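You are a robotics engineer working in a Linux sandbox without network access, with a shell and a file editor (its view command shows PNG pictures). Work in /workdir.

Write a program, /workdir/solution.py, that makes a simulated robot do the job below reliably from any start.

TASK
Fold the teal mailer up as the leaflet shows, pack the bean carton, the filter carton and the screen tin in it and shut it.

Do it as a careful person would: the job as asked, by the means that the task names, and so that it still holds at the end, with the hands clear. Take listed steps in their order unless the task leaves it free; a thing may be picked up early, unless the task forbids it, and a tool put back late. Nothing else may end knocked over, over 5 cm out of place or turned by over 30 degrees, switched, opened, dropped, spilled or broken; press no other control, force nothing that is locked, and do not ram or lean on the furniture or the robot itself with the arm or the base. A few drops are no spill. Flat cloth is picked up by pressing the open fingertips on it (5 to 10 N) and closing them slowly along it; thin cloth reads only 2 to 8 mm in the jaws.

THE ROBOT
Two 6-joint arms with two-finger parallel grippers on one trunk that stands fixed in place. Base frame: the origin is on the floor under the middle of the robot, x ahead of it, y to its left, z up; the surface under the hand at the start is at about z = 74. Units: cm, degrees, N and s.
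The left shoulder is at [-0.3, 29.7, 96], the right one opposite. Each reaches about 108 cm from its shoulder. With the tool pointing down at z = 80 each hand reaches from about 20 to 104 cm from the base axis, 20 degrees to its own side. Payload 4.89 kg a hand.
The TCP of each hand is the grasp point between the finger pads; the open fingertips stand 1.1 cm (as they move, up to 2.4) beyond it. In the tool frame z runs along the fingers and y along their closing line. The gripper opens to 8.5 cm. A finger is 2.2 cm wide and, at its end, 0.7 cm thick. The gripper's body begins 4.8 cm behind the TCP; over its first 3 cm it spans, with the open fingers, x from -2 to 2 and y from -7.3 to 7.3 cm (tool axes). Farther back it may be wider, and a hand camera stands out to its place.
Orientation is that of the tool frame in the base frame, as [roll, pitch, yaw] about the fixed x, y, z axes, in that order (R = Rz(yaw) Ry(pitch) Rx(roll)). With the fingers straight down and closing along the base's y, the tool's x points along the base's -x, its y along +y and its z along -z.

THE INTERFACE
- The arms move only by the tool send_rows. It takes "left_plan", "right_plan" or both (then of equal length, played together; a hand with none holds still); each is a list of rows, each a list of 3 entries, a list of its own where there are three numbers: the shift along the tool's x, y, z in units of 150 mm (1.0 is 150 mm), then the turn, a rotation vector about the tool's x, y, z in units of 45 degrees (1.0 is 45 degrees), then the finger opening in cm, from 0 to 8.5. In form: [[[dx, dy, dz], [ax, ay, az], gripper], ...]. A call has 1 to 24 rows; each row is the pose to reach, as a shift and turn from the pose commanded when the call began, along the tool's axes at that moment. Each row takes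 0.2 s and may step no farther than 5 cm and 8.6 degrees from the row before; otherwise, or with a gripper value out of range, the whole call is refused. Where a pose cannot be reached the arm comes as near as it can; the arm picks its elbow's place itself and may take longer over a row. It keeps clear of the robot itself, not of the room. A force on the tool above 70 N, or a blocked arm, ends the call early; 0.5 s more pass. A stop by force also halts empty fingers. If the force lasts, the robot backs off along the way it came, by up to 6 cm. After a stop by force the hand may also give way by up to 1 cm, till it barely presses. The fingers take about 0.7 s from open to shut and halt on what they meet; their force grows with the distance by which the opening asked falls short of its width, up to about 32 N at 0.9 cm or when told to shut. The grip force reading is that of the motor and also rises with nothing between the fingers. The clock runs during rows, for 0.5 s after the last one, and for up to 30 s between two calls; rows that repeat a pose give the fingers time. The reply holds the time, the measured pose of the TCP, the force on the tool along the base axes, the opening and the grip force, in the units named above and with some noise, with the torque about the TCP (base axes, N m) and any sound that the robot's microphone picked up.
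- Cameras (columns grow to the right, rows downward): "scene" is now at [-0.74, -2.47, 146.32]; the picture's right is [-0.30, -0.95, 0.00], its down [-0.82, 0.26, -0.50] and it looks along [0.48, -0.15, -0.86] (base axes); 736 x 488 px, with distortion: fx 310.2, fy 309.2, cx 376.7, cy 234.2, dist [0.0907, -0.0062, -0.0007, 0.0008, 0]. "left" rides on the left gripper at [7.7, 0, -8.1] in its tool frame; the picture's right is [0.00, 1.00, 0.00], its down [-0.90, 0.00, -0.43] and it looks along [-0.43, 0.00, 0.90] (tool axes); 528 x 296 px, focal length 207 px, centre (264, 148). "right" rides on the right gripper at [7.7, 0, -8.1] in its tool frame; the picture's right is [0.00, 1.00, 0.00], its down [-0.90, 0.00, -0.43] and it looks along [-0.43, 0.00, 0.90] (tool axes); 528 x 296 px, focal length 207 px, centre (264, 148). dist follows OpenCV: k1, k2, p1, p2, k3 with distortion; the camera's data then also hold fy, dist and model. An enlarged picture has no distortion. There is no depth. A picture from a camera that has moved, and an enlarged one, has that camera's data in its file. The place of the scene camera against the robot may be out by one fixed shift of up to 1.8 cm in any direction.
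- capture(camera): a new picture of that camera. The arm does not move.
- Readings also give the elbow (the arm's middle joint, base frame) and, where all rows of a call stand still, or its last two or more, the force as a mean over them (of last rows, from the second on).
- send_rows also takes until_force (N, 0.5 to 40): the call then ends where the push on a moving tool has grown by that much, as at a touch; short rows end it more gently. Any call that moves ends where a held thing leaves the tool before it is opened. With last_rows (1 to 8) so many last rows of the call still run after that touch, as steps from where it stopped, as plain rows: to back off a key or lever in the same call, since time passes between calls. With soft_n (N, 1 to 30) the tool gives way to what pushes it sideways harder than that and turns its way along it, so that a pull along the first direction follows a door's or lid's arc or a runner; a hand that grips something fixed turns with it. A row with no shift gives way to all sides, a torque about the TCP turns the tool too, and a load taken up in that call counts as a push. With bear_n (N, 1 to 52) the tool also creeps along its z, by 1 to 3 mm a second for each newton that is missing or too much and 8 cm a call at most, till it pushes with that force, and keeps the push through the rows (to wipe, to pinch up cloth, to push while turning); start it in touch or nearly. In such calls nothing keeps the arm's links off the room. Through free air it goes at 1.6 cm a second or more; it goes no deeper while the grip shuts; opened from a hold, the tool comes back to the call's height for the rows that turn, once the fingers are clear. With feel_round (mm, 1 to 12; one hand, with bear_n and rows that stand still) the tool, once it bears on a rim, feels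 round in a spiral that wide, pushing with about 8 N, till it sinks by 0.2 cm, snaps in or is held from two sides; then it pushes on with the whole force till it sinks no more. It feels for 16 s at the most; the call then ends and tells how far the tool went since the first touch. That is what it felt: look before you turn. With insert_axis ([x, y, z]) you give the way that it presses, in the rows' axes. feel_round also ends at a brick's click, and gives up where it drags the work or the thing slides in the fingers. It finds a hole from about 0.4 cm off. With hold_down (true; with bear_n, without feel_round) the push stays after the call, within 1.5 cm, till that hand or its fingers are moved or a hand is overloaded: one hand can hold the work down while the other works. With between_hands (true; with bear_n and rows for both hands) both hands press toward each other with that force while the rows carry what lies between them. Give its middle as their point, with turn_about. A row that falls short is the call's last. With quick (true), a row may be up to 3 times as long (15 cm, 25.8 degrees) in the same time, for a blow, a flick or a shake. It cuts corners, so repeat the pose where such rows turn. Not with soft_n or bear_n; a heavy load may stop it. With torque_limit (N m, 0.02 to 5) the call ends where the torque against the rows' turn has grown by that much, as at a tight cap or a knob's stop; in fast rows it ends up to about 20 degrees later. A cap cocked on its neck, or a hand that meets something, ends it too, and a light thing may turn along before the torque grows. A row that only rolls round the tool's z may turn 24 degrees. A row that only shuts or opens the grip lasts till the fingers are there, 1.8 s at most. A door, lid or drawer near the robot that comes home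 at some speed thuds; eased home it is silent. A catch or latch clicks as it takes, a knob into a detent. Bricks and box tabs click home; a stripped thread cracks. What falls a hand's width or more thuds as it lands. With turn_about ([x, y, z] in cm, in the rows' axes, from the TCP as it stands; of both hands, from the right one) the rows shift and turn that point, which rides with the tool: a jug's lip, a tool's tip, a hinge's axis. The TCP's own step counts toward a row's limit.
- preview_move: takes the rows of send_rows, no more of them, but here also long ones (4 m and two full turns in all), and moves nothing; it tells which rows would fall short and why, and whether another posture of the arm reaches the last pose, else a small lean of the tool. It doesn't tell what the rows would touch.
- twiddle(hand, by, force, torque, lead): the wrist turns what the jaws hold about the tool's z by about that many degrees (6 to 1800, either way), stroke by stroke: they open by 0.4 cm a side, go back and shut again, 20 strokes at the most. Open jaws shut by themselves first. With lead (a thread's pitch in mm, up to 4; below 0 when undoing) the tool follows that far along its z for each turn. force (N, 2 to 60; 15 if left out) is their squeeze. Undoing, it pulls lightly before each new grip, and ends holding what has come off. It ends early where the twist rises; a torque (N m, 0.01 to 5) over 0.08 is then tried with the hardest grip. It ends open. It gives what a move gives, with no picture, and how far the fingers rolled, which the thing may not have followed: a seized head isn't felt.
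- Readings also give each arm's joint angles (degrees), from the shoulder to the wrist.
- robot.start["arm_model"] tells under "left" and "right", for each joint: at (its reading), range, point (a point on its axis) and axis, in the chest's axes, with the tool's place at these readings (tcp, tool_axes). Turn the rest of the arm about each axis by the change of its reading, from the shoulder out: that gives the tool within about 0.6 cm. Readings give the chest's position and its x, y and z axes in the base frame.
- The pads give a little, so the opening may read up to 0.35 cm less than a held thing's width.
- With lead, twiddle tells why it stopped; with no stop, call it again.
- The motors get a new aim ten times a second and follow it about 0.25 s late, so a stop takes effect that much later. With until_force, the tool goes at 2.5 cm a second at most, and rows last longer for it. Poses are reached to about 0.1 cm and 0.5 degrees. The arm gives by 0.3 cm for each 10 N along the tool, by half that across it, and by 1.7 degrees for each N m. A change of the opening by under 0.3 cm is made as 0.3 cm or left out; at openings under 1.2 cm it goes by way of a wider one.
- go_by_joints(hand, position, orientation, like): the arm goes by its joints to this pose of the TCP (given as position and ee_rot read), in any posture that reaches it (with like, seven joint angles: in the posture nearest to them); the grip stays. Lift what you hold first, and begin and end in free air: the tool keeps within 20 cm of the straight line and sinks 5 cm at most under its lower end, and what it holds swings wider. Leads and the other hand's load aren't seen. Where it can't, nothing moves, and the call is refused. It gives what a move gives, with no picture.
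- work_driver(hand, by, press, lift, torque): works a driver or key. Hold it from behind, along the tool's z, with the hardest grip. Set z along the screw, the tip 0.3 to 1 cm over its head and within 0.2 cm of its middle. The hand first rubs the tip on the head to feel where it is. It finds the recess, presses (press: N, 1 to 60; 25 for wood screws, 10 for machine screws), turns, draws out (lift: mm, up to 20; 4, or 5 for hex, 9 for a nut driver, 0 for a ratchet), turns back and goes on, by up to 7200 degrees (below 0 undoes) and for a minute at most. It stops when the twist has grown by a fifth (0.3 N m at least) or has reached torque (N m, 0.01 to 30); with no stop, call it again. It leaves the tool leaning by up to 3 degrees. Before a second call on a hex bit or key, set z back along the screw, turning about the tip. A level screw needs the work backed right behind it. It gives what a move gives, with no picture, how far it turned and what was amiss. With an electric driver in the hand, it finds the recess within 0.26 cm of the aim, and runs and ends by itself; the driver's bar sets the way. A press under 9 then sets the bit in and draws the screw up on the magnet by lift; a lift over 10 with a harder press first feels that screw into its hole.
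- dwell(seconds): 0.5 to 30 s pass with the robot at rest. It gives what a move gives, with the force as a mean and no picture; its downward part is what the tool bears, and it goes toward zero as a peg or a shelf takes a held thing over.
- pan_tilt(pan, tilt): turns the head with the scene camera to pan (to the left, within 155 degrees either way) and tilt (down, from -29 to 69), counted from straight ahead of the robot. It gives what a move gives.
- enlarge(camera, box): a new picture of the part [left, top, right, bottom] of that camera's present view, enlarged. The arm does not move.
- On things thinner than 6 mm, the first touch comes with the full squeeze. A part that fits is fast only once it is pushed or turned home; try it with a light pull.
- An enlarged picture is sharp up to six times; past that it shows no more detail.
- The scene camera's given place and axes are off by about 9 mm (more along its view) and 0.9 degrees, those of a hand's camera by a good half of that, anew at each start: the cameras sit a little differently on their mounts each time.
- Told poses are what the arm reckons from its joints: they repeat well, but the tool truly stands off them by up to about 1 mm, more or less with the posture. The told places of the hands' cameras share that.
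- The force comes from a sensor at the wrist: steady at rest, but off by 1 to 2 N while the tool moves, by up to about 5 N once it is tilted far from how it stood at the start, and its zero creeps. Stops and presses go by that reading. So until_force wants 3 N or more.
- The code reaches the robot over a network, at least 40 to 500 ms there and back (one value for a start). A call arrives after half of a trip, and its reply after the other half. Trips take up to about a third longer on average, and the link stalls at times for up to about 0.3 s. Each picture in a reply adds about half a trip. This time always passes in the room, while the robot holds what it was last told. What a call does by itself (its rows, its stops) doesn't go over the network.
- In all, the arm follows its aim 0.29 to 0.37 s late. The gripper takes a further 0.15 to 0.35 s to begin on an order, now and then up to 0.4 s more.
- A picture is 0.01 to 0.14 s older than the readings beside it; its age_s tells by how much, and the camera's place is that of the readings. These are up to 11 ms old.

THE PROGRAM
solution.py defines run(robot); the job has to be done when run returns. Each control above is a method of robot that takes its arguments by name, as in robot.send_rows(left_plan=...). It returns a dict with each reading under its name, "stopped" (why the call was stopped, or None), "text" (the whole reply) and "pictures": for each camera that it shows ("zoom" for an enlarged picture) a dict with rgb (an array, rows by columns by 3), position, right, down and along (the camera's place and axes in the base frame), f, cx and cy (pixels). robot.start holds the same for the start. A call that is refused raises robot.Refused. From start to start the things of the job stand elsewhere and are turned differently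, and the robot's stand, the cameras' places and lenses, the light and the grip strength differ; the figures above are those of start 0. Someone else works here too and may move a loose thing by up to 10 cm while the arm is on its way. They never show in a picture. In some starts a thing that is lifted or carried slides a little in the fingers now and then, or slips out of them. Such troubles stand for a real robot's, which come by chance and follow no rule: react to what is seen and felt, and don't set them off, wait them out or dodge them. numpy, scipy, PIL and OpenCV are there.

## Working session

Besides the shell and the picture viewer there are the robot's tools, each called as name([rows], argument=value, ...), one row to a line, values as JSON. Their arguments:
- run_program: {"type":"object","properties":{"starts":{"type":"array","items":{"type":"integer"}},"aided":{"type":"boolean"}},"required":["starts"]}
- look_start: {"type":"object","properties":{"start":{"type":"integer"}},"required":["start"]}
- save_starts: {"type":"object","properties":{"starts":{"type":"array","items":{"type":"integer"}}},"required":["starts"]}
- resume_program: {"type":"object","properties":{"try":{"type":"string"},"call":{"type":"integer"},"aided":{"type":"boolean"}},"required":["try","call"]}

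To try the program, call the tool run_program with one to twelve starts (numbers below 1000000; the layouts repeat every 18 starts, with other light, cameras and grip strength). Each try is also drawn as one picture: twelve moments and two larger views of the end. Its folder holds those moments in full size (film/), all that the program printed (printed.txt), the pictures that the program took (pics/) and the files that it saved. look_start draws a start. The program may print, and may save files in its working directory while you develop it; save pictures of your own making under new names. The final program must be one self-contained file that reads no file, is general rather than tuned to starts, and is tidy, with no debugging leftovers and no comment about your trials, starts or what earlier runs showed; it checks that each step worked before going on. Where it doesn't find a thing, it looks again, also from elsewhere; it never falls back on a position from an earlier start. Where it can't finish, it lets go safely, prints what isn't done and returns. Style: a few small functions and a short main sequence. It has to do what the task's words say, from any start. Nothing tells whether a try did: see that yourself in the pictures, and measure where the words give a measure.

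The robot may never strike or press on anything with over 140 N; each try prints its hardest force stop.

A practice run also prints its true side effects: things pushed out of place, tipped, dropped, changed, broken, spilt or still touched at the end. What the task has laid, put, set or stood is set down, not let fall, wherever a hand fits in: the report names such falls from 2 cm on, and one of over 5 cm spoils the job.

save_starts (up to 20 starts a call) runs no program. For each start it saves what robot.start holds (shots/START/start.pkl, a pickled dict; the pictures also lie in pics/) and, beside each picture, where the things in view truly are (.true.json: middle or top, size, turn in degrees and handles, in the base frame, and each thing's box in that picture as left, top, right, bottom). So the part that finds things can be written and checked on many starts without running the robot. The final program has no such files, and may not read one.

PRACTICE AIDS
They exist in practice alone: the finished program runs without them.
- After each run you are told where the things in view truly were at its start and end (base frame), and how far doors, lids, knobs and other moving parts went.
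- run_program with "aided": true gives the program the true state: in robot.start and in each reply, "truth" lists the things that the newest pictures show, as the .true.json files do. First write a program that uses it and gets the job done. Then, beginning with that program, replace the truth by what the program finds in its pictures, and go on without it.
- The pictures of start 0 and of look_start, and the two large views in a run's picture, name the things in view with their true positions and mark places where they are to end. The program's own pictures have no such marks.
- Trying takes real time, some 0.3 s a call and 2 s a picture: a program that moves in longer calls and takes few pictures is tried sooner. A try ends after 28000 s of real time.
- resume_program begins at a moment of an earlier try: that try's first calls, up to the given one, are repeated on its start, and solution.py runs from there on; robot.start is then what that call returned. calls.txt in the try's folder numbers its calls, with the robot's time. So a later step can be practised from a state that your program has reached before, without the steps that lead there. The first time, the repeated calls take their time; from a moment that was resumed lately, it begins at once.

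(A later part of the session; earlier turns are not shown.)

```bash
cd /workdir; cat src/b_things.py src/c_eyes.py; cat dev/build.sh dev/lg.sh
```

```text
# ---------------------------------------------------------------- the things

Shape = namedtuple('Shape', 'colour solids')
Item = namedtuple('Item', 'name width height half_turn shape')


def panel(*half):
    """A panel of the flat blank that lies across its middle line."""
    return [prism(list(half) + mirrored(half), 0.3)]


def panels(*outline):
    """A left panel of the flat blank and its twin on the right."""
    return [prism(outline, 0.3), prism(mirrored(outline), 0.3)]


EAR = [(6.2, 9.5), (12.9, 9.5), (12.8, 12.3), (11.3, 14.8), (6.2, 14.8)]
STRIPS = panels((-6, 9.8), (6, 9.8), (6, 17.1), (-6, 17.1)) + panels((-5.55, 17.1), (5.55, 17.1), (5.25, 24.7), (-5.25, 24.7))
FRONT = panel((-13.1, 9.5), (-5.9, 9.5)) + panels(*[(-x, y) for x, y in EAR])
BACK = (panel((5.9, 8.7), (24.67, 8.7)) + panel((24.67, 8), (30, 8), (31.1, 6.5)) + panels(*EAR)
        + panels((13.5, 8.7), (23.9, 8.7), (21.6, 14.8), (18.3, 14.9), (16.6, 14), (14.4, 11.6)))

# The parts of the mailer whose pose is certain at each stage.
BLANK = Shape('teal', FRONT + STRIPS + BACK)
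FRONT_UP = Shape('teal', STRIPS + BACK)
WALLS_UP = Shape('teal', STRIPS)
BOX = Shape('teal', [block(12.1, 19.9, 7.6)])
ONE_SIDE_UP = Shape('teal', STRIPS[::2] + [block(12.1, 19.9, 7.6)])

DISC = [(2.8 * cos(a), 2.8 * sin(a)) for a in range(0, 360, 20)]
ITEMS = (Item('bean carton', 5.5, 1.9, 90, Shape('red', [block(9.5, 5.5, 1.9)])),
         Item('filter carton', 5.2, 1.7, 90, Shape('yellow', [block(7.5, 5.2, 1.7)])),
         Item('screen tin', 5.6, 1.7, 0, Shape('blue', [prism(DISC, 1.7)])))


# ---------------------------------------------------------------- seeing

WOOD = vec(180, 130, 78)
MOUNT_ERROR = {'scene': (2.0, 1.0), 'left': (0.5, 0.5), 'right': (0.5, 0.5)}
# Tests on log(red / green) and log(blue / green) of a balanced picture.
COLOURS = {'teal': lambda r, b: (r < 0.02) & (b < -0.1) & (b > -0.7),
           'red': lambda r, b: r + 0.36 * b > 0.32,
           'yellow': lambda r, b: (r + 0.36 * b < 0.05) & (b < -0.58) & (r > -0.2),
           'blue': lambda r, b: (b > -0.14) & (r > -0.33) & (r < 0.4)}


def white_balance(rgb):
    """Channel gains that give the table's wood its standard colour."""
    hsv = cv2.cvtColor(np.float32(rgb) / 255, cv2.COLOR_RGB2HSV)
    wood = rgb[(hsv[..., 0] > 15) & (hsv[..., 0] < 65) & (hsv[..., 1] > 0.3) & (hsv[..., 2] > 0.1)]
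    return WOOD / np.median(wood, axis=0) if len(wood) else np.ones(3)


class View:
    """A picture with its camera; mount is that camera's error (shift and turn, in its own axes)."""

    def __init__(self, camera, picture, mount, gains):
        self.camera, self.picture, self.mount = camera, picture, mount
        self.axes = np.column_stack([picture[name] for name in ('right', 'down', 'along')])
        rgb = cv2.GaussianBlur(np.float32(picture['rgb'] * gains), (0, 0), 1.0) + 4
        chroma = np.log(rgb[..., 0] / rgb[..., 1]), np.log(rgb[..., 2] / rgb[..., 1])
        self.masks = {name: np.pad(np.int8(test(*chroma) & (rgb.max(-1) > 25)) * 2 - 1, 1) for name, test in COLOURS.items()}

    def project(self, points, mount=None):
        """Pixels of the points, and the pixels that a centimetre spans there."""
        pic, mount = self.picture, self.mount if mount is None else mount
        seen = ((points - pic['position']) @ self.axes - mount[:3]) @ Rotation.from_rotvec(mount[3:], degrees=True).as_matrix()
        depth = np.maximum(seen[..., 2:], 1.0)
        flat = seen[..., :2] / depth
        r2 = np.minimum((flat ** 2).sum(-1, keepdims=True), 4.0)
        k1, k2 = pic.get('dist', (0, 0))[:2]
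        focal = vec(pic['f'], pic.get('fy', pic['f']))
        return vec(pic['cx'], pic['cy']) + focal * flat * (1 + k1 * r2 + k2 * r2 ** 2), pic['f'] / depth

    def shows(self, colour, pixels):
        """1 where a pixel has the colour, -1 where it has another, 0 outside the picture."""
        mask = self.masks[colour]
        column, row = (np.clip(pixels[..., i] + 1, 0, mask.shape[1 - i] - 1).astype(int) for i in (0, 1))
        return mask[row, column]

    def outline(self, shape, place, spacing):
        """Points of the shape along its outline in this view, and the outward directions in the picture."""
        points, normals = [np.zeros((0, 3))], [np.zeros((0, 2))]
        for solid in shape.solids:
            pixels = self.project(placed(solid, place))[0]
            hull = cv2.convexHull(np.float32(pixels), returnPoints=False).ravel()
            for a, b in zip(hull, np.roll(hull, -1)):
                count = int(round(np.linalg.norm(solid[b] - solid[a]) / spacing))
                along = unit(pixels[b] - pixels[a])
                points.append(solid[a] + np.outer(np.arange(count) + 0.5, solid[b] - solid[a]) / max(count, 1))
                normals.append(np.tile((along[1], -along[0]), (count, 1)))
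        return np.vstack(points), np.vstack(normals)

    def edges(self, shape, place, within):
        """Outline points that have an edge of the shape's colour near them, with that edge's pixel and normal."""
        points, normals = self.outline(shape, place, 0.6)
        pixels, scale = self.project(placed(points, place))
        span = normals * np.maximum(within * scale, 2.5)
        profile = self.shows(shape.colour, pixels[:, None] + np.linspace(-1, 1, 41)[:, None] * span[:, None])
        good = (profile[:, :5] > 0).all(1) & (profile[:, -5:] < 0).all(1) & ((np.diff(profile) != 0).sum(1) == 1)
        return points[good], (pixels + profile.mean(1, keepdims=True) * span)[good], normals[good]

    def misfit(self, edges, place, mount=None):
        points, found, normals = edges
        pixels, scale = self.project(placed(points, place), mount)
        return ((pixels - found) / scale * normals).sum(1)


def search(views, shape, guess, span, turn_span, turn_step):
    """The place near the guess at which most of the shape's outline is seen, to the centimetre."""
    shifts = np.array([(x, y, 0) for x in range(-span, span + 1) for y in range(-span, span + 1)], float)
    best = (-1, guess)
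    for yaw in np.arange(-turn_span, turn_span + 1, turn_step):
        place, score = guess + vec(0, 0, 0, yaw), np.zeros(len(shifts))
        for view in views:
            points, normals = view.outline(shape, place, 1.2)
            pixels, scale = view.project(placed(points, place) + shifts[:, None])
            step = 0.8 * scale * normals
            score += ((view.shows(shape.colour, pixels - step) > 0) & (view.shows(shape.colour, pixels + step) < 0)).sum(1)
        if score.max() > best[0]:
            near_best = shifts[score >= 0.95 * score.max()]
            top = shifts[score.argmax()]
            best = (score.max(), place + np.r_[near_best[np.abs(near_best - top).max(1) <= 1].mean(0), 0])
    return best[1]


def refine(views, shape, place, slack=(2, 2, 0.01, 6), calibrate=(), passes=(1.4, 0.9, 0.6)):
    """Fit the place, and the mounts of the cameras to calibrate, to the edges in the views.

    Returns the place and the length of outline that the views confirm.
    """
    mounts = {view.camera: view.mount for view in views}
    start = np.concatenate([place, *[np.zeros(6) for _ in calibrate]])
    spread = np.concatenate([slack, *[np.repeat(MOUNT_ERROR[camera], 3) for camera in calibrate]])

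    def misfits(state):
        trial = dict(zip(calibrate, state[4:].reshape(-1, 6)))
        return np.concatenate([view.misfit(found, state[:4], trial.get(view.camera)) for view, found in zip(views, edges)])

    state = np.concatenate([place, *[mounts[camera] for camera in calibrate]])
    for within in passes:
        edges = [view.edges(shape, state[:4], within) for view in views]
        state = least_squares(lambda s: np.r_[np.arcsinh(misfits(s) / (0.2 * within)), (s - start) / spread], state, loss='soft_l1').x
        for camera, mount in zip(calibrate, state[4:].reshape(-1, 6)):
            mounts[camera][:] = mount
    return state[:4], 0.6 * (np.abs(misfits(state)) < 0.25).sum()


#!/bin/bash
# build.sh final | build.sh [python line appended, e.g. "LAST = 3"]
cd /workdir; P="src/a_head.py src/a2_poses.py src/b_things.py src/c_eyes.py src/d_rig.py src/e_fold.py src/f_pack.py src/g_main.py"
if [ "$1" = final ]; then cat $P | grep -v '# DBG$' > solution.py; else (cat $P src/z_debug.py; echo "$1") > solution.py; fi
python3 -m py_compile solution.py && wc -l solution.py
#!/bin/bash
# lg.sh run from to [width]
grep -v -E '^STATE|capture|enlarge' /workdir/runs/$1*/log.txt | awk -v a=$2 -v b=$3 '{n=($1=="#")?$2:$1} n>=a&&n<=b' | sed -E 's/ +/ /g; s/\[ /[/g; s/ \]/]/g; s/, 74\.[0-9]\]/]/; s/ t0$//; s/array//g' | cut -c1-${4:-230}
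```

```bash
cd /workdir; cat dev/mock.py dev/sweep.py dev/geo.py
```

```text
import sys,pickle,json,numpy as np,importlib.util
sys.path.insert(0,'/workdir/dev')
import geo
from scipy.spatial.transform import Rotation as Rot
np.set_printoptions(precision=1,suppress=True,linewidth=220)
IDX=geo.IDX; AM=geo.AM
def rod(ax,a):
    K=np.array([[0,-ax[2],ax[1]],[ax[2],0,-ax[0]],[-ax[1],ax[0],0]]); return np.eye(3)+np.sin(a)*K+(1-np.cos(a))*K@K
PRE={h:[(np.array(AM[h]['point'][j]),geo.unit(AM[h]['axis'][j]),AM[h]['at'][j]) for j in IDX] for h in AM}
def fk(h,q):
    R=np.eye(3); t=np.array([0,0,96.]); pts=[]; axs=[]
    for (p,ax,at),a in zip(PRE[h],q):
        pts.append(R@p+t); axs.append(R@ax); Q=rod(ax,np.radians(a-at)); t=R@(p-Q@p)+t; R=R@Q
    return R@AM[h]['tcp']+t,R@np.array(AM[h]['tool_axes']).T,np.array(pts),np.array(axs)
def ik(h,p,R,q):
    q=q.copy()
    for _ in range(25):
        c,C,pts,axs=fk(h,q); M=R@C.T; e=np.r_[(p-c)/30,np.array([M[2,1]-M[1,2],M[0,2]-M[2,0],M[1,0]-M[0,1]])/2]; n=np.linalg.norm(e)
        if n<2e-3: break
        J=np.vstack([np.cross(axs,c-pts).T/30,axs.T]); q+=np.degrees(np.linalg.solve(J.T@J+1e-4*np.eye(6),J.T@e*min(1,.2/n)))
    return q,n<1e-2,pts,axs
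def seg(a,b,r): n=int(np.linalg.norm(b-a)/2)+2; return np.c_[np.linspace(a,b,n),np.full(n,r)]
NAME={6.5:"shoulder",5.0:"upper",6.6:"elbow",3.8:'fore',4.0:'w1',4.01:'w2',4.02:'w3',3.7:'hand',2.5:'cam',2.2:'link'}
def arm(h,p,R,pts,axs,gap=8.5):
    z=R[:,2]; S,E,W1,W2=pts[1:5]; a=geo.unit(S-pts[0]); u=geo.unit(E+13.1*a-S); f=geo.unit(W1-E); W3=p-24.2*z; n=geo.unit(W3-W2)
    return np.vstack([seg(S-10*a,S+4.5*a,6.5),seg(S,S+40*u,5.0),seg(E+2*a,E+17.5*a,6.6),seg(E+f,E+39*f,3.8),seg(W1-2*a,W1+12*a,4.0),seg(W2-n,W2+11*n,4.01),seg(W3-2*z,W3+8*z,4.02),
        seg(p-14*z,p-10*z,3.7),seg(p-9.2*z+4*R[:,0],p-9.2*z+7*R[:,0],2.5),seg(p-5.5*z-R[:,1]*(1.5+gap*.42),p-5.5*z+R[:,1]*(1.5+gap*.42),2.2)])
def gcloud(p,R,gap):
    g=round(gap*2)/2
    if g not in _g: _g[g]=np.vstack([geo.fill(c,1.2) for n,c in geo.gripper(g).items() if n!='base'])
    return _g[g]@R.T+p
_g={}
def truth(n):
    seen={}
    for m in (n,n+18):
        for c in ('scene','left','right'):
            for th in json.load(open(f'/workdir/shots/{m}/pics/000_{c}.true.json'))['things']: seen[th['name']]=th
    return seen
LEAF={1:81,3:87.5,5:91,6:77.5,8:83,9:81,10:84,11:91,12:82.5,14:83.5}
class Mock:
    class Refused(Exception): pass
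    def __init__(s,n,place=None):
        st=pickle.load(open(f'/workdir/shots/{n}/start.pkl','rb')); s.t=truth(n); s.n=n
        m=s.t['teal mailer']; s.place=np.array([*m['centre'][:2],74,m['yaw']+90.]) if place is None else place
        l=s.t.get('mailer leaflet'); s.leaf=l['centre'][0]-9.65 if l else LEAF[n]; s.leafy=l['centre'][1] if l else s.place[1]+3
        s.q={h:np.array(st[h+'_joint angles'])[IDX] for h in AM}; s.pose={h:fk(h,s.q[h])[:2] for h in AM}; s.gap={h:8.5 for h in AM}
        s.time=0; s.f={h:np.zeros(3) for h in AM}; s.bad={}; s.body={}; s.trail=[]; s.calls=0; s.gone=set()
        g=s.t['brew glass']['centre']; s.obst=[(g[0],g[1],2.6,83.2),(g[0],g[1]-9.2,2.9,84.4),(g[0]-10,g[1],2.9,81.8),(g[0]-20,g[1],3.0,76.5),(g[0]-10,g[1]-9.6,2.8,76),(g[0]-20,g[1]-9.6,2.8,76),(g[0],g[1]+1,3.6,77.4)]
        for h in AM: s.body[h]=arm(h,*fk(h,s.q[h]))
        s.start=s.reply()
    def reply(s,stopped=None):
        r=dict(stopped=stopped,text='heard: click, click' if s.where()[0]=='lock_strip' and s.where()[2]=='c' else '',time=s.time)
        for h in AM: r.update({h+'_position':s.pose[h][0],h+'_ee_rot':Rot.from_matrix(s.pose[h][1]).as_euler('xyz',degrees=True),h+'_finger_gap':s.gap[h],h+'_wrist_force':s.f[h]})
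        return r
    def where(s):
        f=sys._getframe(1); names=[]
        while f:
            if f.f_code.co_filename.endswith('solution.py') and f.f_code.co_name not in('call','play','go','shift','grip','wait','run','attempt','<listcomp>'): names.append((f.f_code.co_name,f.f_lineno))
            f=f.f_back
        if not names: return ('','','')
        return names[0][0],'>'.join(f'{a}:{b}' for a,b in names[::-1][:1]+names[:1][:len(names)>1]),'c' if '0.22' in SRC[names[0][1]-1] else ''
    def flag(s,what,v,w):
        k=(w,what); s.bad[k]=min(s.bad.get(k,99),v)
    def dwell(s,seconds): s.time+=seconds; return s.reply()
    def send_rows(s,left_plan=None,right_plan=None,**o):
        plans={h:p for h,p in (('left',left_plan),('right',right_plan)) if p}; base=dict(s.pose); w=s.where()[1]; s.calls+=1
        n=len(next(iter(plans.values()))); stop=None; name=s.where()[0]
        touch='until_force' in o and name in('pin_floor','get_under','lean_on','bear_down','lock_strip')
        for i in range(n):
            for h,pl in plans.items():
                d,a,g=pl[i]; p,R=base[h]; d=np.array(d)*15*(0.45 if touch else 1); pp,RR=s.pose[h]
                s.pose[h]=(p+R@d,R@Rot.from_rotvec(np.array(a)*45,degrees=True).as_matrix()); s.gap[h]=g; p,R=s.pose[h]
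                assert np.linalg.norm(p-pp)<5 and np.degrees(Rot.from_matrix(RR.T@R).magnitude())<8.6 and 0<=g<=8.5,(w,g)
                s.q[h],ok,pts,axs=ik(h,p,R,s.q[h]); rg=np.array([AM[h]['range'][j] for j in IDX]); rg[2,1]=159; mar=np.minimum(s.q[h]-rg[:,0],rg[:,1]-s.q[h])
                if not ok: s.flag(h[0]+' IK',0,w)
                elif mar.min()<3: s.flag(f'{h[0]} j{mar.argmin()}',mar.min(),w)
                rad=np.linalg.norm(pts[4][:2]-pts[0][:2]) ; wr=np.linalg.norm((p-24.2*R[:,2])[:2]-pts[0][:2])
                if abs(np.sin(np.radians(s.q[h][4])))<0.2: s.flag(h[0]+' wrist-sing',0,w)
                A=s.body[h]=arm(h,p,R,pts,axs,g); far=(A[:,3]<3.75); own=np.isin(A[:,3],(6.5,5.0,3.8)); B=A[~np.isin(A[:,3],(6.5,5.0))]
                d=(np.linalg.norm(A[far][:,None,:3]-A[own][None,:,:3],axis=-1)-A[far][:,None,3]-A[own][None,:,3]).min()
                if d<5: s.flag(h[0]+' own',d,w)
                d=(np.hypot(B[:,0]+5,B[:,1])-B[:,3]).min()
                if d<4: s.flag(h[0]+' mast',d,w)
                d=(np.hypot(np.maximum(B[:,0]-9,0),np.maximum(B[:,2]-90,0))-B[:,3]).min()
                if d<2: s.flag(h[0]+' chest',d,w)
                A=A[A[:,3]>3.75]; G=gcloud(p,R,g); C=np.vstack([A,np.c_[G,0*G[:,0]]])
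                u=np.clip(((C[:,0]-s.leaf)*.485+(C[:,2]-74)*.875),0,30.3); dl=np.sqrt((C[:,0]-s.leaf-.485*u)**2+(C[:,2]-74-.875*u)**2+np.maximum(np.abs(C[:,1]-s.leafy)-21,0)**2)-C[:,3]
                if dl.min()<2: s.flag(h[0]+' leaflet',dl.min(),w)
                if (A[:,2]-A[:,3]).min()<77: s.flag(h[0]+' table',(A[:,2]-A[:,3]).min()-74,w)
                ob=s.obst+([] if 'pack' in w or 'shut' in w else [(*s.t[k]['centre'][:2],3.3,75.9) for k in('bean carton','filter carton','screen tin')])
                for j,(x,y,r,top) in enumerate(ob):
                    dd=(np.hypot(np.maximum(np.hypot(C[:,0]-x,C[:,1]-y)-r,0),np.maximum(C[:,2]-top,0))-C[:,3]).min()
                    if dd<(2.5 if j<7 else 0.3): s.flag(f'{h[0]} {"glass" if j<7 else "item"}{j}',dd,w)
                s.trail.append((w,h,p.copy(),R.copy(),g,s.rig.place.copy()))
            a,b=s.body['left'],s.body['right']; dd=(np.linalg.norm(a[:,None,:3]-b[None,:,:3],axis=-1)-a[:,None,3]-b[None,:,3]); ia,ib=np.unravel_index(dd.argmin(),dd.shape)
            if dd.min()<2.5: s.flag(f'arms {NAME[a[ia,3]]}-{NAME[b[ib,3]]}',dd.min(),w)
            s.time+=0.2
        s.time+=0.8
        for h,pl in plans.items():
            if touch: stop=f'stopped in row {n}: as much as was asked'; s.f[h]=-geo.unit(s.pose[h][0]-base[h][0])*(8 if name=='lean_on' else 20 if name=='bear_down' else 0)
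            elif name not in('lean_on','bear_down'): s.f[h]=np.zeros(3)
        return s.reply(stop)
SRC=open('/workdir/solution.py').read().split('\n')
def play(n,place=None):
    spec=importlib.util.spec_from_file_location('sol','/workdir/solution.py'); S=importlib.util.module_from_spec(spec); spec.loader.exec_module(S)
    m=Mock(n,place); S.need=lambda *a:None
    class V:
        def project(s,p): return p,p
        def shows(s,c,p): return np.zeros(len(p))
    init=S.Rig.__init__
    def ini(r,robot): init(r,robot); m.rig=r
    S.Rig.__init__=ini; S.Rig.look=lambda r,c:V(); S.Rig.zoom=lambda r,*a:V()
    def refine(views,shape,place,**k):
        for it in S.ITEMS:
            if shape is it.shape and place[2]<74.1: return np.array([*m.t[it.name]['centre'][:2],74,m.t[it.name]['yaw']]),99
        return (m.place if shape is S.BLANK and m.calls<3 else place).copy(),999
    S.refine=refine; S.search=lambda v,sh,g,*a:g; V.axes=np.eye(3)
    S.run(m); return m
if __name__=='__main__':
    from multiprocessing import Pool
    def one(n):
        m=play(n); return n,m.place,m.rig.place,m.time,m.calls,m.bad
    res=Pool(2).map(one,[int(a) for a in sys.argv[1:]] or range(18)); tab={}
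    for n,p,q,t,c,bad in res:
        for k,v in bad.items(): tab.setdefault(k,[]).append(f'{n}({v:.1f})' if 'IK' not in k[1] and 'sing' not in k[1] else str(n))
    print('time',[round(r[3]) for r in res],'calls',res[0][4])
    for k,v in sorted(tab.items(),key=lambda kv:int(kv[0][0].split('>')[0].split(':')[1])): print(*k,':',*v)
import sys; sys.path.insert(0,'/workdir/dev'); sys.path.insert(0,'/workdir')
import geo, numpy as np
from solution import *
from scipy.spatial.transform import Rotation as Rot
np.set_printoptions(precision=1,suppress=True,linewidth=220)
def between(a,b,n):
    w=Rot.from_matrix(a.axes.T@b.axes).as_rotvec()
    return [Pose(a.at+f*(b.at-a.at),a.axes@Rot.from_rotvec(f*w).as_matrix(),a.gap+(b.gap-a.gap)*min(1,2*f)) for f in np.arange(1,n+1)/n]
def sweep(keys,A,n=4,lim=0.6):
    for i,(a,b) in enumerate(zip(keys,keys[1:])):
        for k in between(a,b,n):
            r=geo.near(k,A,lim)
            if r: print(i,k.at+k.axes[:,2]*tip_reach(k.gap),r)
import pickle,json,sys
sys.path.insert(0,'/workdir/dev')
from lib import *
from PIL import Image, ImageDraw
def mirror(p): return [(x,-y) for x,y in p]
def sym(p): return p+mirror(p)[::-1]
EAR=[(6.2,9.5),(12.9,9.5),(12.8,12.3),(11.3,14.8),(6.2,14.8)]
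WING=[(13.5,8.7),(23.9,8.7),(21.6,14.8),(18.3,14.9),(16.6,14),(15.4,12.85),(14.4,11.6),(13.7,10)]
# name: parent, hinge point, outward, outline
P={'floor':(None,(0,0),X,sym([(-5.9,9.8),(5.9,9.8)])),'fw':('floor',(-5.9,0),-X,sym([(-5.9,9.5),(-13.1,9.5)])),'bw':('floor',(5.9,0),X,sym([(5.9,9.5),(13.2,9.5)])),
   'l':('bw',(13.2,0),X,sym([(13.2,8.7),(24.67,8.7)])),'tf':('l',(24.67,0),X,sym([(24.67,8),(30,8),(31.1,6.5)]))}
for n,s in (('l',1),('r',-1)):
    f=(lambda p:p) if s>0 else mirror
    P[n+'fe']=('fw',(0,9.5*s),s*Y,f([(-x,y) for x,y in EAR])); P[n+'be']=('bw',(0,9.5*s),s*Y,f(EAR)); P[n+'lw']=('l',(0,8.7*s),s*Y,f(WING))
    P[n+'ow']=('floor',(0,9.8*s),s*Y,f([(-6,9.8),(6,9.8),(6,17.14),(-6,17.14)]))
    P[n+'wt']=(n+'ow',(0,17.14*s),s*Y,f([(-5.55,17.14),(5.55,17.14),(5.55,17.8),(-5.55,17.8)]))
    P[n+'iw']=(n+'wt',(0,17.8*s),s*Y,f([(-5.55,17.8),(5.55,17.8),(5.25,24.7),(-5.25,24.7)]))
def frames(A):
    T={'floor':(np.eye(3),np.zeros(3))}
    for n,(p,h,u,_) in P.items():
        if p:
            R=turn(np.cross(u,Z),A.get(n,0)); H=vec(*h,0.15); Rp,tp=T[p]; T[n]=(Rp@R,Rp@(H-R@H)+tp)
    return T
def plates(A): return {n:np.array([R@vec(x,y,0.15)+t for x,y in P[n][3]]) for n,(R,t) in frames(A).items()}
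def box(x0,x1,y0,y1,z0,z1): return np.array([[x,y,z] for x in (x0,x1) for y in (y0,y1) for z in (z0,z1)],float)
def link(a,b,w,r):
    a,b=np.array(a),np.array(b); d=(b-a)/np.linalg.norm(b-a); n=np.array([-d[1],d[0]])
    return np.array([[x,*(e+s*r*n)] for x in (-w,w) for e in (a-.4*d,b+.4*d) for s in (-1,1)])
def gripper(gap):
    t=reach(gap); h=gap/2; th=np.radians(-7.4+45.8*(1-gap/8.5)); D=(3.06+3.18*np.cos(th),-8.35+3.18*np.sin(th)); J=(h+2.55,t-5.1)
    one={'pad':box(-1.1,1.1,h,h+.8,t-3.75,t),'fol':box(-1.1,1.1,h+.8,h+1.5,t-5,t-.7),'heel':link((h+1.2,t-4.3),J,1.35,.6),'spr':link((1.32,-7.75),(h+.75,t-4.45),1.95,.6),'cpl':link(D,J,1.1,.6),'drv':link((3.06,-8.35),D,.9,.6)}
    G={k+s:v*vec(1,m,1) for k,v in one.items() for s,m in (('+',1),('-',-1))}
    G.update(palm=box(-2,2,-3,3,-9,-4.8),base=box(-3.6,3.6,-3.6,3.6,-28,-8.6),small=box(-5.7,-3.5,-2,2,-11.5,-7.5),cam=box(3.5,9.2,-2.1,2.1,-11,-7.3))
    return G
def fill(c,step=.35):
    o=c[0]; e=[c[4]-o,c[2]-o,c[1]-o]; g=np.meshgrid(*[np.linspace(0,1,int(np.linalg.norm(v)/step)+2) for v in e],indexing='ij')
    m=np.zeros(g[0].shape,bool)
    for a in g: m|=(a==0)|(a==1)
    return o+sum(a[m][:,None]*v for a,v in zip(g,e))
_c={}
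def cloud(k):
    g=round(k[2],1)
    if g not in _c: _c[g]={n:fill(c,.7 if n=='base' else .3) for n,c in gripper(g).items()}
    return {n:c@k[1].T+k[0] for n,c in _c[g].items()}
def pdist(q,poly):
    poly=np.array(poly); a=poly; b=np.roll(poly,-1,0); e=b-a; d=q[:,None,:2]-a
    t=np.clip((d*e).sum(-1)/(e*e).sum(-1),0,1); D=np.linalg.norm(d-t[...,None]*e,axis=-1).min(1)
    cr=e[:,0]*d[...,1]-e[:,1]*d[...,0]; D[(cr>=0).all(1)|(cr<=0).all(1)]=0
    return np.hypot(D,q[:,2]-0.15)-0.15
def near(k,A,lim=0.8,other=None):
    out=[]; C=cloud(k)
    for n,(R,t) in frames(A).items():
        d=[(pdist((c-t)@R,P[n][3]).min(),g) for g,c in C.items()]
        out+=[f'{n}/{g}:{v:.1f}' for v,g in sorted(d)[:3] if v<lim]
    z=min((c[:,2].min(),g) for g,c in C.items())
    if z[0]<1.5: out.append(f'table/{z[1]}:{z[0]:.1f}')
    if other is not None:
        from scipy.spatial import cKDTree
        O=cloud(other); T=cKDTree(np.vstack(list(O.values()))); d=min((T.query(c[::3])[0].min(),g) for g,c in C.items()); out.append(f'other/{d[1]}:{d[0]:.1f}')
    return ' '.join(out)
def hull_faces(c): return [c[list(f)] for f in ((0,1,3,2),(4,5,7,6),(0,1,5,4),(2,3,7,6),(0,2,6,4),(1,3,7,5))]
def draw(A,keys,views=((-60,25),(0,0),(90,0),(0,90)),size=360,scale=8.5,c=(0,0,9)):
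    im=Image.new('RGB',(size*len(views),size),'white'); d=ImageDraw.Draw(im,'RGBA')
    F=[(p,(20,140,130,150)) for p in plates(A).values()]
    for k,col in zip(keys,((200,60,60,90),(60,60,200,90))):
        F+=[(f@k[1].T+k[0],col) for b in gripper(k[2]).values() for f in hull_faces(b)]
    for i,(az,el) in enumerate(views):
        v=turn(Z,az)@turn(Y,el)@X; r=turn(Z,az)@-Y; u=np.cross(r,v)
        for f,col in sorted(F,key=lambda f:-(f[0].mean(0)@v)):
            q=f-vec(*c); d.polygon([(np.clip(size/2+scale*p@r,0,size)+size*i,size/2-scale*p@u) for p in q],fill=col,outline=(0,0,0,160))
    return im
def sheet(ims,out):
    W=Image.new('RGB',(ims[0].width,sum(i.height for i in ims)))
    for n,i in enumerate(ims): W.paste(i,(0,n*i.height))
    W.save(out)
# arm
S0=pickle.load(open('/workdir/shots/0/start.pkl','rb')); AM=S0['arm_model']; IDX=[0,1,3,4,5,6]
def fk(h,q):
    m=AM[h]; R=np.eye(3); t=vec(0,0,96); pts=[]; axs=[]
    for j,a in zip(IDX,q):
        p=np.array(m['point'][j]); ax=np.array(m['axis'][j]); pts.append(R@p+t); axs.append(R@unit(ax))
        Q=turn(ax,a-m['at'][j]); t=R@(p-Q@p)+t; R=R@Q
    return R@m['tcp']+t,R@np.array(m['tool_axes']).T,np.array(pts),np.array(axs)
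def ik(h,p,R,q=None):
    q=np.array([AM[h]['at'][j] for j in IDX]) if q is None else q.copy()
    for _ in range(200):
        c,C,pts,axs=fk(h,q); e=np.r_[(p-c)/30,Rot.from_matrix(R@C.T).as_rotvec()]
        n=np.linalg.norm(e)
        if n<1e-3: break
        J=np.vstack([np.cross(axs,c-pts).T/30,axs.T]); q+=np.degrees(np.linalg.solve(J.T@J+1e-3*np.eye(6),J.T@e*min(1,.2/n)))
    return q,n<1e-2
def layouts():
    out=[]
    for n in range(18):
        t=json.load(open(f'/workdir/shots/{n}/pics/000_scene.true.json')); t=t['things'] if isinstance(t,dict) else t
        m=[th for th in t if th['name']=='teal mailer'][0]; out.append((vec(*m['centre'][:2],74),turn(Z,m['yaw']+90)))
    return out
def reachable(h,k,name=''):
    rows=[]
    for n,(O,F) in enumerate(layouts()):
        q,ok=ik(h,O+F@k[0],F@k[1]); q[5]=(q[5]+180)%360-180; rows.append([*q,ok,np.linalg.norm((O+F@k[0]-24.2*(F@k[1])[:,2])[:2]-AM[h]['point'][0][:2])])
    r=np.array(rows); rg=np.array([AM[h]['range'][j] for j in IDX])
    bad=[n for n in range(18) if not r[n,6] or (r[n,:6]<rg[:,0]+3).any() or (r[n,:6]>rg[:,1]-3).any()]
    print(f'{name:22s}',h[0],' '.join(f'{a:.0f}..{b:.0f}' for a,b in zip(r[:,:6].min(0),r[:,:6].max(0))),f'wrist r {r[:,7].min():.0f}({r[:,7].argmin()})..{r[:,7].max():.0f}','BAD' if bad else '',*bad)
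```

```bash
cd /workdir; dev/lg.sh 040_start3 0 75 190
```

```text
# 0 == survey () | @[53.8, 15.4] 21
3 t12 survey:420 l [1.95 16.99 30.] F[-0.1 -0.1 0.] g8.52 r [2. -17.05 30.06] F[-0.4 -0.4 0.5] g8.52 | @[53.8, 15.4] 21
6 t17 survey:420 l [10.01 17.03 30.03] F[-0.4 0. 0.2] g8.52 r [10.03 -17.09 30.02] F[0.2 0. 0.2] g8.52 | @[53.8, 15.4] 21
# 8 survey [53.84 15.51 74. 21.34] seen 823 each [148, 153, 164, 172, 187] mounts {'scene': ([1.39, -0.3 , 2.15, 0.28, -0.09, -0.61]), 'left': ([0.39, 0.39, 0.93, -0.21, 0.29, -0.5]), 'right
# 8 == fold_front () | @[53.8, 15.4] 21
9 t23 come_over:441 l [12.53 6.97 15.43] F[1.7 -1. 0.4] g8.52 r [2.01 -19.05 28.03] F[-0.4 -0.3 0.1] g6.04 | @[53.8, 15.4] 21
# 12 mailer [53.81 15.49 73.99 21.32] seen 500 each [(([0.02, 0.02, -0.01]), 188), (([0.01, -0.05, -0.04]), 154), (([-0.04, 0.02, 0.05]), 161)] | @[53.8, 15.4] 21
13 t28 pin_floor:488 l [1.66 3.01 2.11] F[1.8 -1.2 0.6] g8.52 | @[53.8, 15.4] 21
14 t30 pin_floor:489 l [1.64 3.05 0.98] F[1.6 -1.2 1.8] g8.52 TOUCH | @[53.8, 15.4] 21
15 t32 pin_floor:490 l [1.55 3.02 0.89] F[12.3 -1.2 26.3] g8.56 | @[53.7, 15.4] 21
16 t37 get_under:527 r [-15.28 -5.2 0.76] F[-0.3 -0.2 0.6] g4.99 | @[53.7, 15.4] 21
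17 t39 get_under:528 r [-15.31 -5.21 -0.04] F[-0.4 -0.2 1.2] g5.04 TOUCH | @[53.7, 15.4] 21
18 t40 get_under:529 r [-15.27 -5.23 -0.02] F[-0.8 -0.3 0.4] g5.04 | @[53.7, 15.4] 21
19 t41 lean_on:515 r [-14.7 -5.21 -0.04] F[-1.1 -0.5 -0.2] g4.99 TOUCH | @[53.7, 15.4] 21
20 t43 lean_on:516 r [-14.67 -5.2 -0.02] F[-7.6 -0.8 1.7] g4.99 | @[53.7, 15.4] 21
21 t44 lean_on:519 r [-14.66 -5.2 -0.02] F[-8.6 -0.6 1.9] g4.99 | @[53.7, 15.4] 21
# 21 edge offset [-0.3 0.01 -0.04] | @[53.7, 15.4] 21
22 t46 get_under:542 r [-14.39 -5.18 1.98] F[-8.3 -1.1 -1.] g4.99 | fw=15 @[53.7, 15.4] 21
23 t49 get_under:543 r [-13.95 -5.25 0.96] F[-0.5 -0.9 0.4] g4.99 | @[53.7, 15.4] 21
24 t51 fold_front:565 r [-7.08 -5.28 5.72] F[-0.9 -0.8 -0.3] g5.04 | @[53.7, 15.4] 21
25 t53 crease:551 r [-2.05 -5.29 2.77] F[-0.9 -0.8 0.] g4.99 | @[53.7, 15.4] 21
# 25 MISSED the front wall did not come up | @[53.7, 15.4] 21
26 t54 let_go:402 l [1.46 3. 0.9] F[9.2 -0.4 30.] g8.56 | @[53.7, 15.4] 21
27 t56 let_go:403 l [6. 3.01 7.23] F[1.6 -1.3 0.2] g8.52 | @[53.7, 15.4] 21
28 t58 let_go:402 r [-2.2 -5.28 3.22] F[-0.9 -1.2 0.3] g7.0 | @[53.7, 15.4] 21
29 t59 let_go:403 r [-5.23 -5.36 11.7] F[-0.7 -1.7 -0.3] g7.03 | @[53.7, 15.4] 21
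30 t63 stand_clear:398 l [2.11 19.1 27.98] F[-0.2 -0.1 0.1] g6.04 r [2.04 -18.95 28.06] F[-0.7 -0.4 -0.1] g6.04 | @[53.7, 15.4] 21
# 30 == fold_front () | @[53.7, 15.4] 21
31 t66 come_over:441 l [12.67 7.03 15.34] F[1.2 -1.1 0.4] g8.52 r [2.05 -18.97 28.03] F[-0.6 -0.3 -0.3] g6.04 | @[53.7, 15.4] 21
# 34 mailer [53.73 15.45 73.98 21.37] seen 496 each [(([0.03, 0.02, 0.02]), 188), (([-0.01, -0.02, -0.01]), 153), (([-0.03, -0.02, 0.01]), 163)] | @[53.7, 15.4] 21
35 t72 pin_floor:488 l [1.58 2.96 2.11] F[1.8 -1.2 0.7] g8.52 | @[53.7, 15.4] 21
36 t74 pin_floor:489 l [1.63 2.96 0.96] F[1.8 -1. 1.8] g8.52 TOUCH | @[53.7, 15.4] 21
37 t76 pin_floor:490 l [1.5 2.9 0.9] F[12.3 -0.5 29.2] g8.56 | @[53.6, 15.4] 21
38 t81 get_under:527 r [-15.32 -5.15 0.72] F[-0.9 -1. -0.4] g4.99 | @[53.6, 15.4] 21
39 t82 get_under:528 r [-15.31 -5.19 -0.02] F[0.5 -0.2 1.1] g5.04 TOUCH | @[53.6, 15.4] 21
40 t83 get_under:529 r [-15.32 -5.19 -0.02] F[-0.1 -0.4 0.5] g5.04 | @[53.6, 15.3] 21
41 t85 lean_on:515 r [-14.7 -5.22 -0.02] F[-1.2 -0.8 -0.2] g4.99 TOUCH | @[53.6, 15.3] 21
42 t86 lean_on:516 r [-14.68 -5.21 -0.01] F[-6.2 -1.9 1.1] g4.99 | @[53.6, 15.3] 21
43 t87 lean_on:519 r [-14.67 -5.22 -0.02] F[-9.4 -1.6 2.2] g4.99 | @[53.6, 15.3] 21
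# 43 edge offset [-0.27 -0.01 -0.02] | @[53.6, 15.3] 21
44 t89 get_under:542 r [-14.38 -5.21 1.99] F[-8.6 -1.2 -1.9] g4.99 | fw=16 @[53.6, 15.3] 21
45 t92 get_under:543 r [-14.24 -5.36 0.89] F[-7.5 -2.7 -1.] g4.99 | fw=14 @[53.6, 15.3] 22
46 t95 fold_front:565 r [-7.21 -5.27 5.66] F[-4. -0.6 -1.1] g4.99 | fw=91 @[53.6, 15.3] 22
47 t98 crease:551 r [-2.17 -5.15 3.13] F[-6.7 2. 8.2] g4.12 | fw=146 lfe=-26 rfe=-26 @[53.6, 15.3] 22
48 t108 crease:553 dwell | fw=147 lfe=-28 rfe=-28 @[53.6, 15.3] 22
49 t111 fold_front:567 r [-9.07 -15.99 14.04] F[-0.3 0.3 -0.2] g4.88 | fw=87 lfe=-13 rfe=-13 @[53.6, 15.3] 22
50 t112 unpin_floor:494 l [0.86 2.99 3.24] F[1.6 -1.4 0.4] g8.52 | fw=87 lfe=-13 rfe=-13 @[53.5, 15.3] 22
51 t114 unpin_floor:496 l [3.85 7.03 15.31] F[1.8 -0.9 0.3] g8.52 | fw=87 lfe=-13 rfe=-13 @[53.5, 15.3] 22
# 51 == fold_back () | fw=87 lfe=-13 rfe=-13 @[53.5, 15.3] 22
52 t117 come_over:441 l [2.04 19.05 28.05] F[-0.2 0.1 0.] g6.04 r [-2.66 -5.44 17.19] F[-1. -0.4 0.] g7.08 | fw=87 lfe=-13 rfe=-13 @[53.5, 15.3] 22
# 55 mailer [53.5 15.37 74.02 21.89] seen 389 each [(([-0.01, -0.02, 0.06]), 131), (([0.02, -0.03, -0.06]), 131), (([-0.01, 0.05, 0.02]), 128)] | fw=87 lfe=-13 rfe=-13 @[53.5, 15.3] 22
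56 t122 pin_floor:488 r [-2.21 -1.52 1.81] F[-1. -0.8 -0.2] g7.08 | fw=87 lfe=-13 rfe=-13 @[53.5, 15.3] 22
57 t124 pin_floor:489 r [-2.21 -1.52 0.49] F[-1.4 -0.9 3.5] g6.96 TOUCH | fw=87 lfe=-13 rfe=-13 @[53.5, 15.3] 22
58 t127 pin_floor:490 r [-2.13 -1.42 0.42] F[-11.1 -2.4 26.6] g7.25 | fw=87 lfe=-13 rfe=-13 @[53.6, 15.3] 22
59 t132 get_under:527 l [24.58 12.76 0.69] F[-0.1 0.2 0.4] g3.24 | fw=87 lfe=-13 rfe=-13 @[53.6, 15.4] 22
60 t134 get_under:528 l [24.55 12.74 0.07] F[-0.9 1. 2.4] g3.24 TOUCH | fw=87 lfe=-13 rfe=-13 @[53.6, 15.4] 22
61 t135 get_under:529 l [24.51 12.74 0.11] F[-0.1 0.3 0.1] g3.24 | fw=87 lfe=-13 rfe=-13 @[53.6, 15.4] 22
62 t137 lean_on:515 l [24.08 12.55 0.08] F[0.9 1.6 0.2] g3.24 TOUCH | fw=87 lfe=-13 rfe=-13 @[53.6, 15.4] 22
63 t138 lean_on:516 l [24.08 12.55 0.15] F[4.6 1.8 0.3] g3.24 | fw=87 lfe=-13 rfe=-13 @[53.6, 15.4] 22
64 t139 lean_on:519 l [24.06 12.55 0.18] F[7.8 3.1 -0.1] g3.24 | fw=87 lfe=-13 rfe=-13 @[53.6, 15.4] 22
# 64 edge offset [0.22 0.11 0.08] | fw=87 lfe=-13 rfe=-13 @[53.6, 15.4] 22
65 t141 get_under:542 l [23.91 12.55 2.32] F[7.2 2.9 -0.1] g3.24 | bw=5 fw=87 lfe=-13 l=4 rfe=-13 @[53.6, 15.4] 22
66 t144 get_under:543 l [23.81 12.66 1.16] F[6.4 6. 0.2] g3.19 | bw=2 fw=87 lfe=-13 llw=7 l=4 rfe=-13 @[53.6, 15.4] 22
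67 t147 fold_back:582 l [9.69 11.42 14.65] F[3.3 -2. 0.] g3.24 | bw=69 fw=87 lfe=-13 llw=4 l=20 rfe=-13 @[53.6, 15.4] 22
68 t152 fold_back:583 l [6.38 5.04 5.91] F[5.6 0. 1.4] g0.0 | bw=90 fw=87 lfe=-13 l=9 rfe=-13 @[53.6, 15.4] 22
69 t154 crease:551 l [1.77 5.01 3.93] F[16. -2.6 13.5] g0.0 | bw=140 fw=87 lbe=-9 lfe=-13 l=-54 rbe=-9 rfe=-13 @[53.6, 15.4] 22
70 t164 crease:553 dwell | bw=142 fw=87 lbe=-15 lfe=-13 l=-58 rbe=-15 rfe=-13 @[53.6, 15.4] 22
71 t170 fold_back:585 l [2.03 24.04 20.09] F[0.1 0.5 0.3] g6.08 | bw=76 fw=87 lfe=-13 l=-29 rfe=-13 @[53.6, 15.4] 22
72 t171 unpin_floor:494 r [-1.91 -1.54 2.4] F[-0.6 -0.9 -0.3] g7.0 | bw=76 fw=87 lfe=-13 l=-29 rfe=-13 @[53.6, 15.4] 22 t0 !! ['stopped in row 1 (right hand): the held thing left the tool; t
73 t172 unpin_floor:494 r [-2.1 -1.41 3.8] F[-0.6 -0.5 0.2] g7.0 | bw=76 fw=87 lfe=-13 l=-29 rfe=-13 @[53.6, 15.4] 22
74 t174 unpin_floor:496 r [0.93 -5.45 15.82] F[-0.8 -0.9 -0.4] g7.0 | bw=76 fw=87 l=-29 rfe=-13 @[53.6, 15.4] 22
# 74 == slide_into_reach () | bw=76 fw=87 l=-29 rfe=-13 @[53.6, 15.4] 22
75 t176 come_over:441 l [2.07 19.08 28.1] F[-0.3 0.2 -0.2] g6.08 r [-0.01 -0.02 14.36] F[-0.7 -0.1 0.3] g8.52 | bw=76 fw=87 lfe=-13 l=-29 rfe=-13 @[53.6, 15.4] 22
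```

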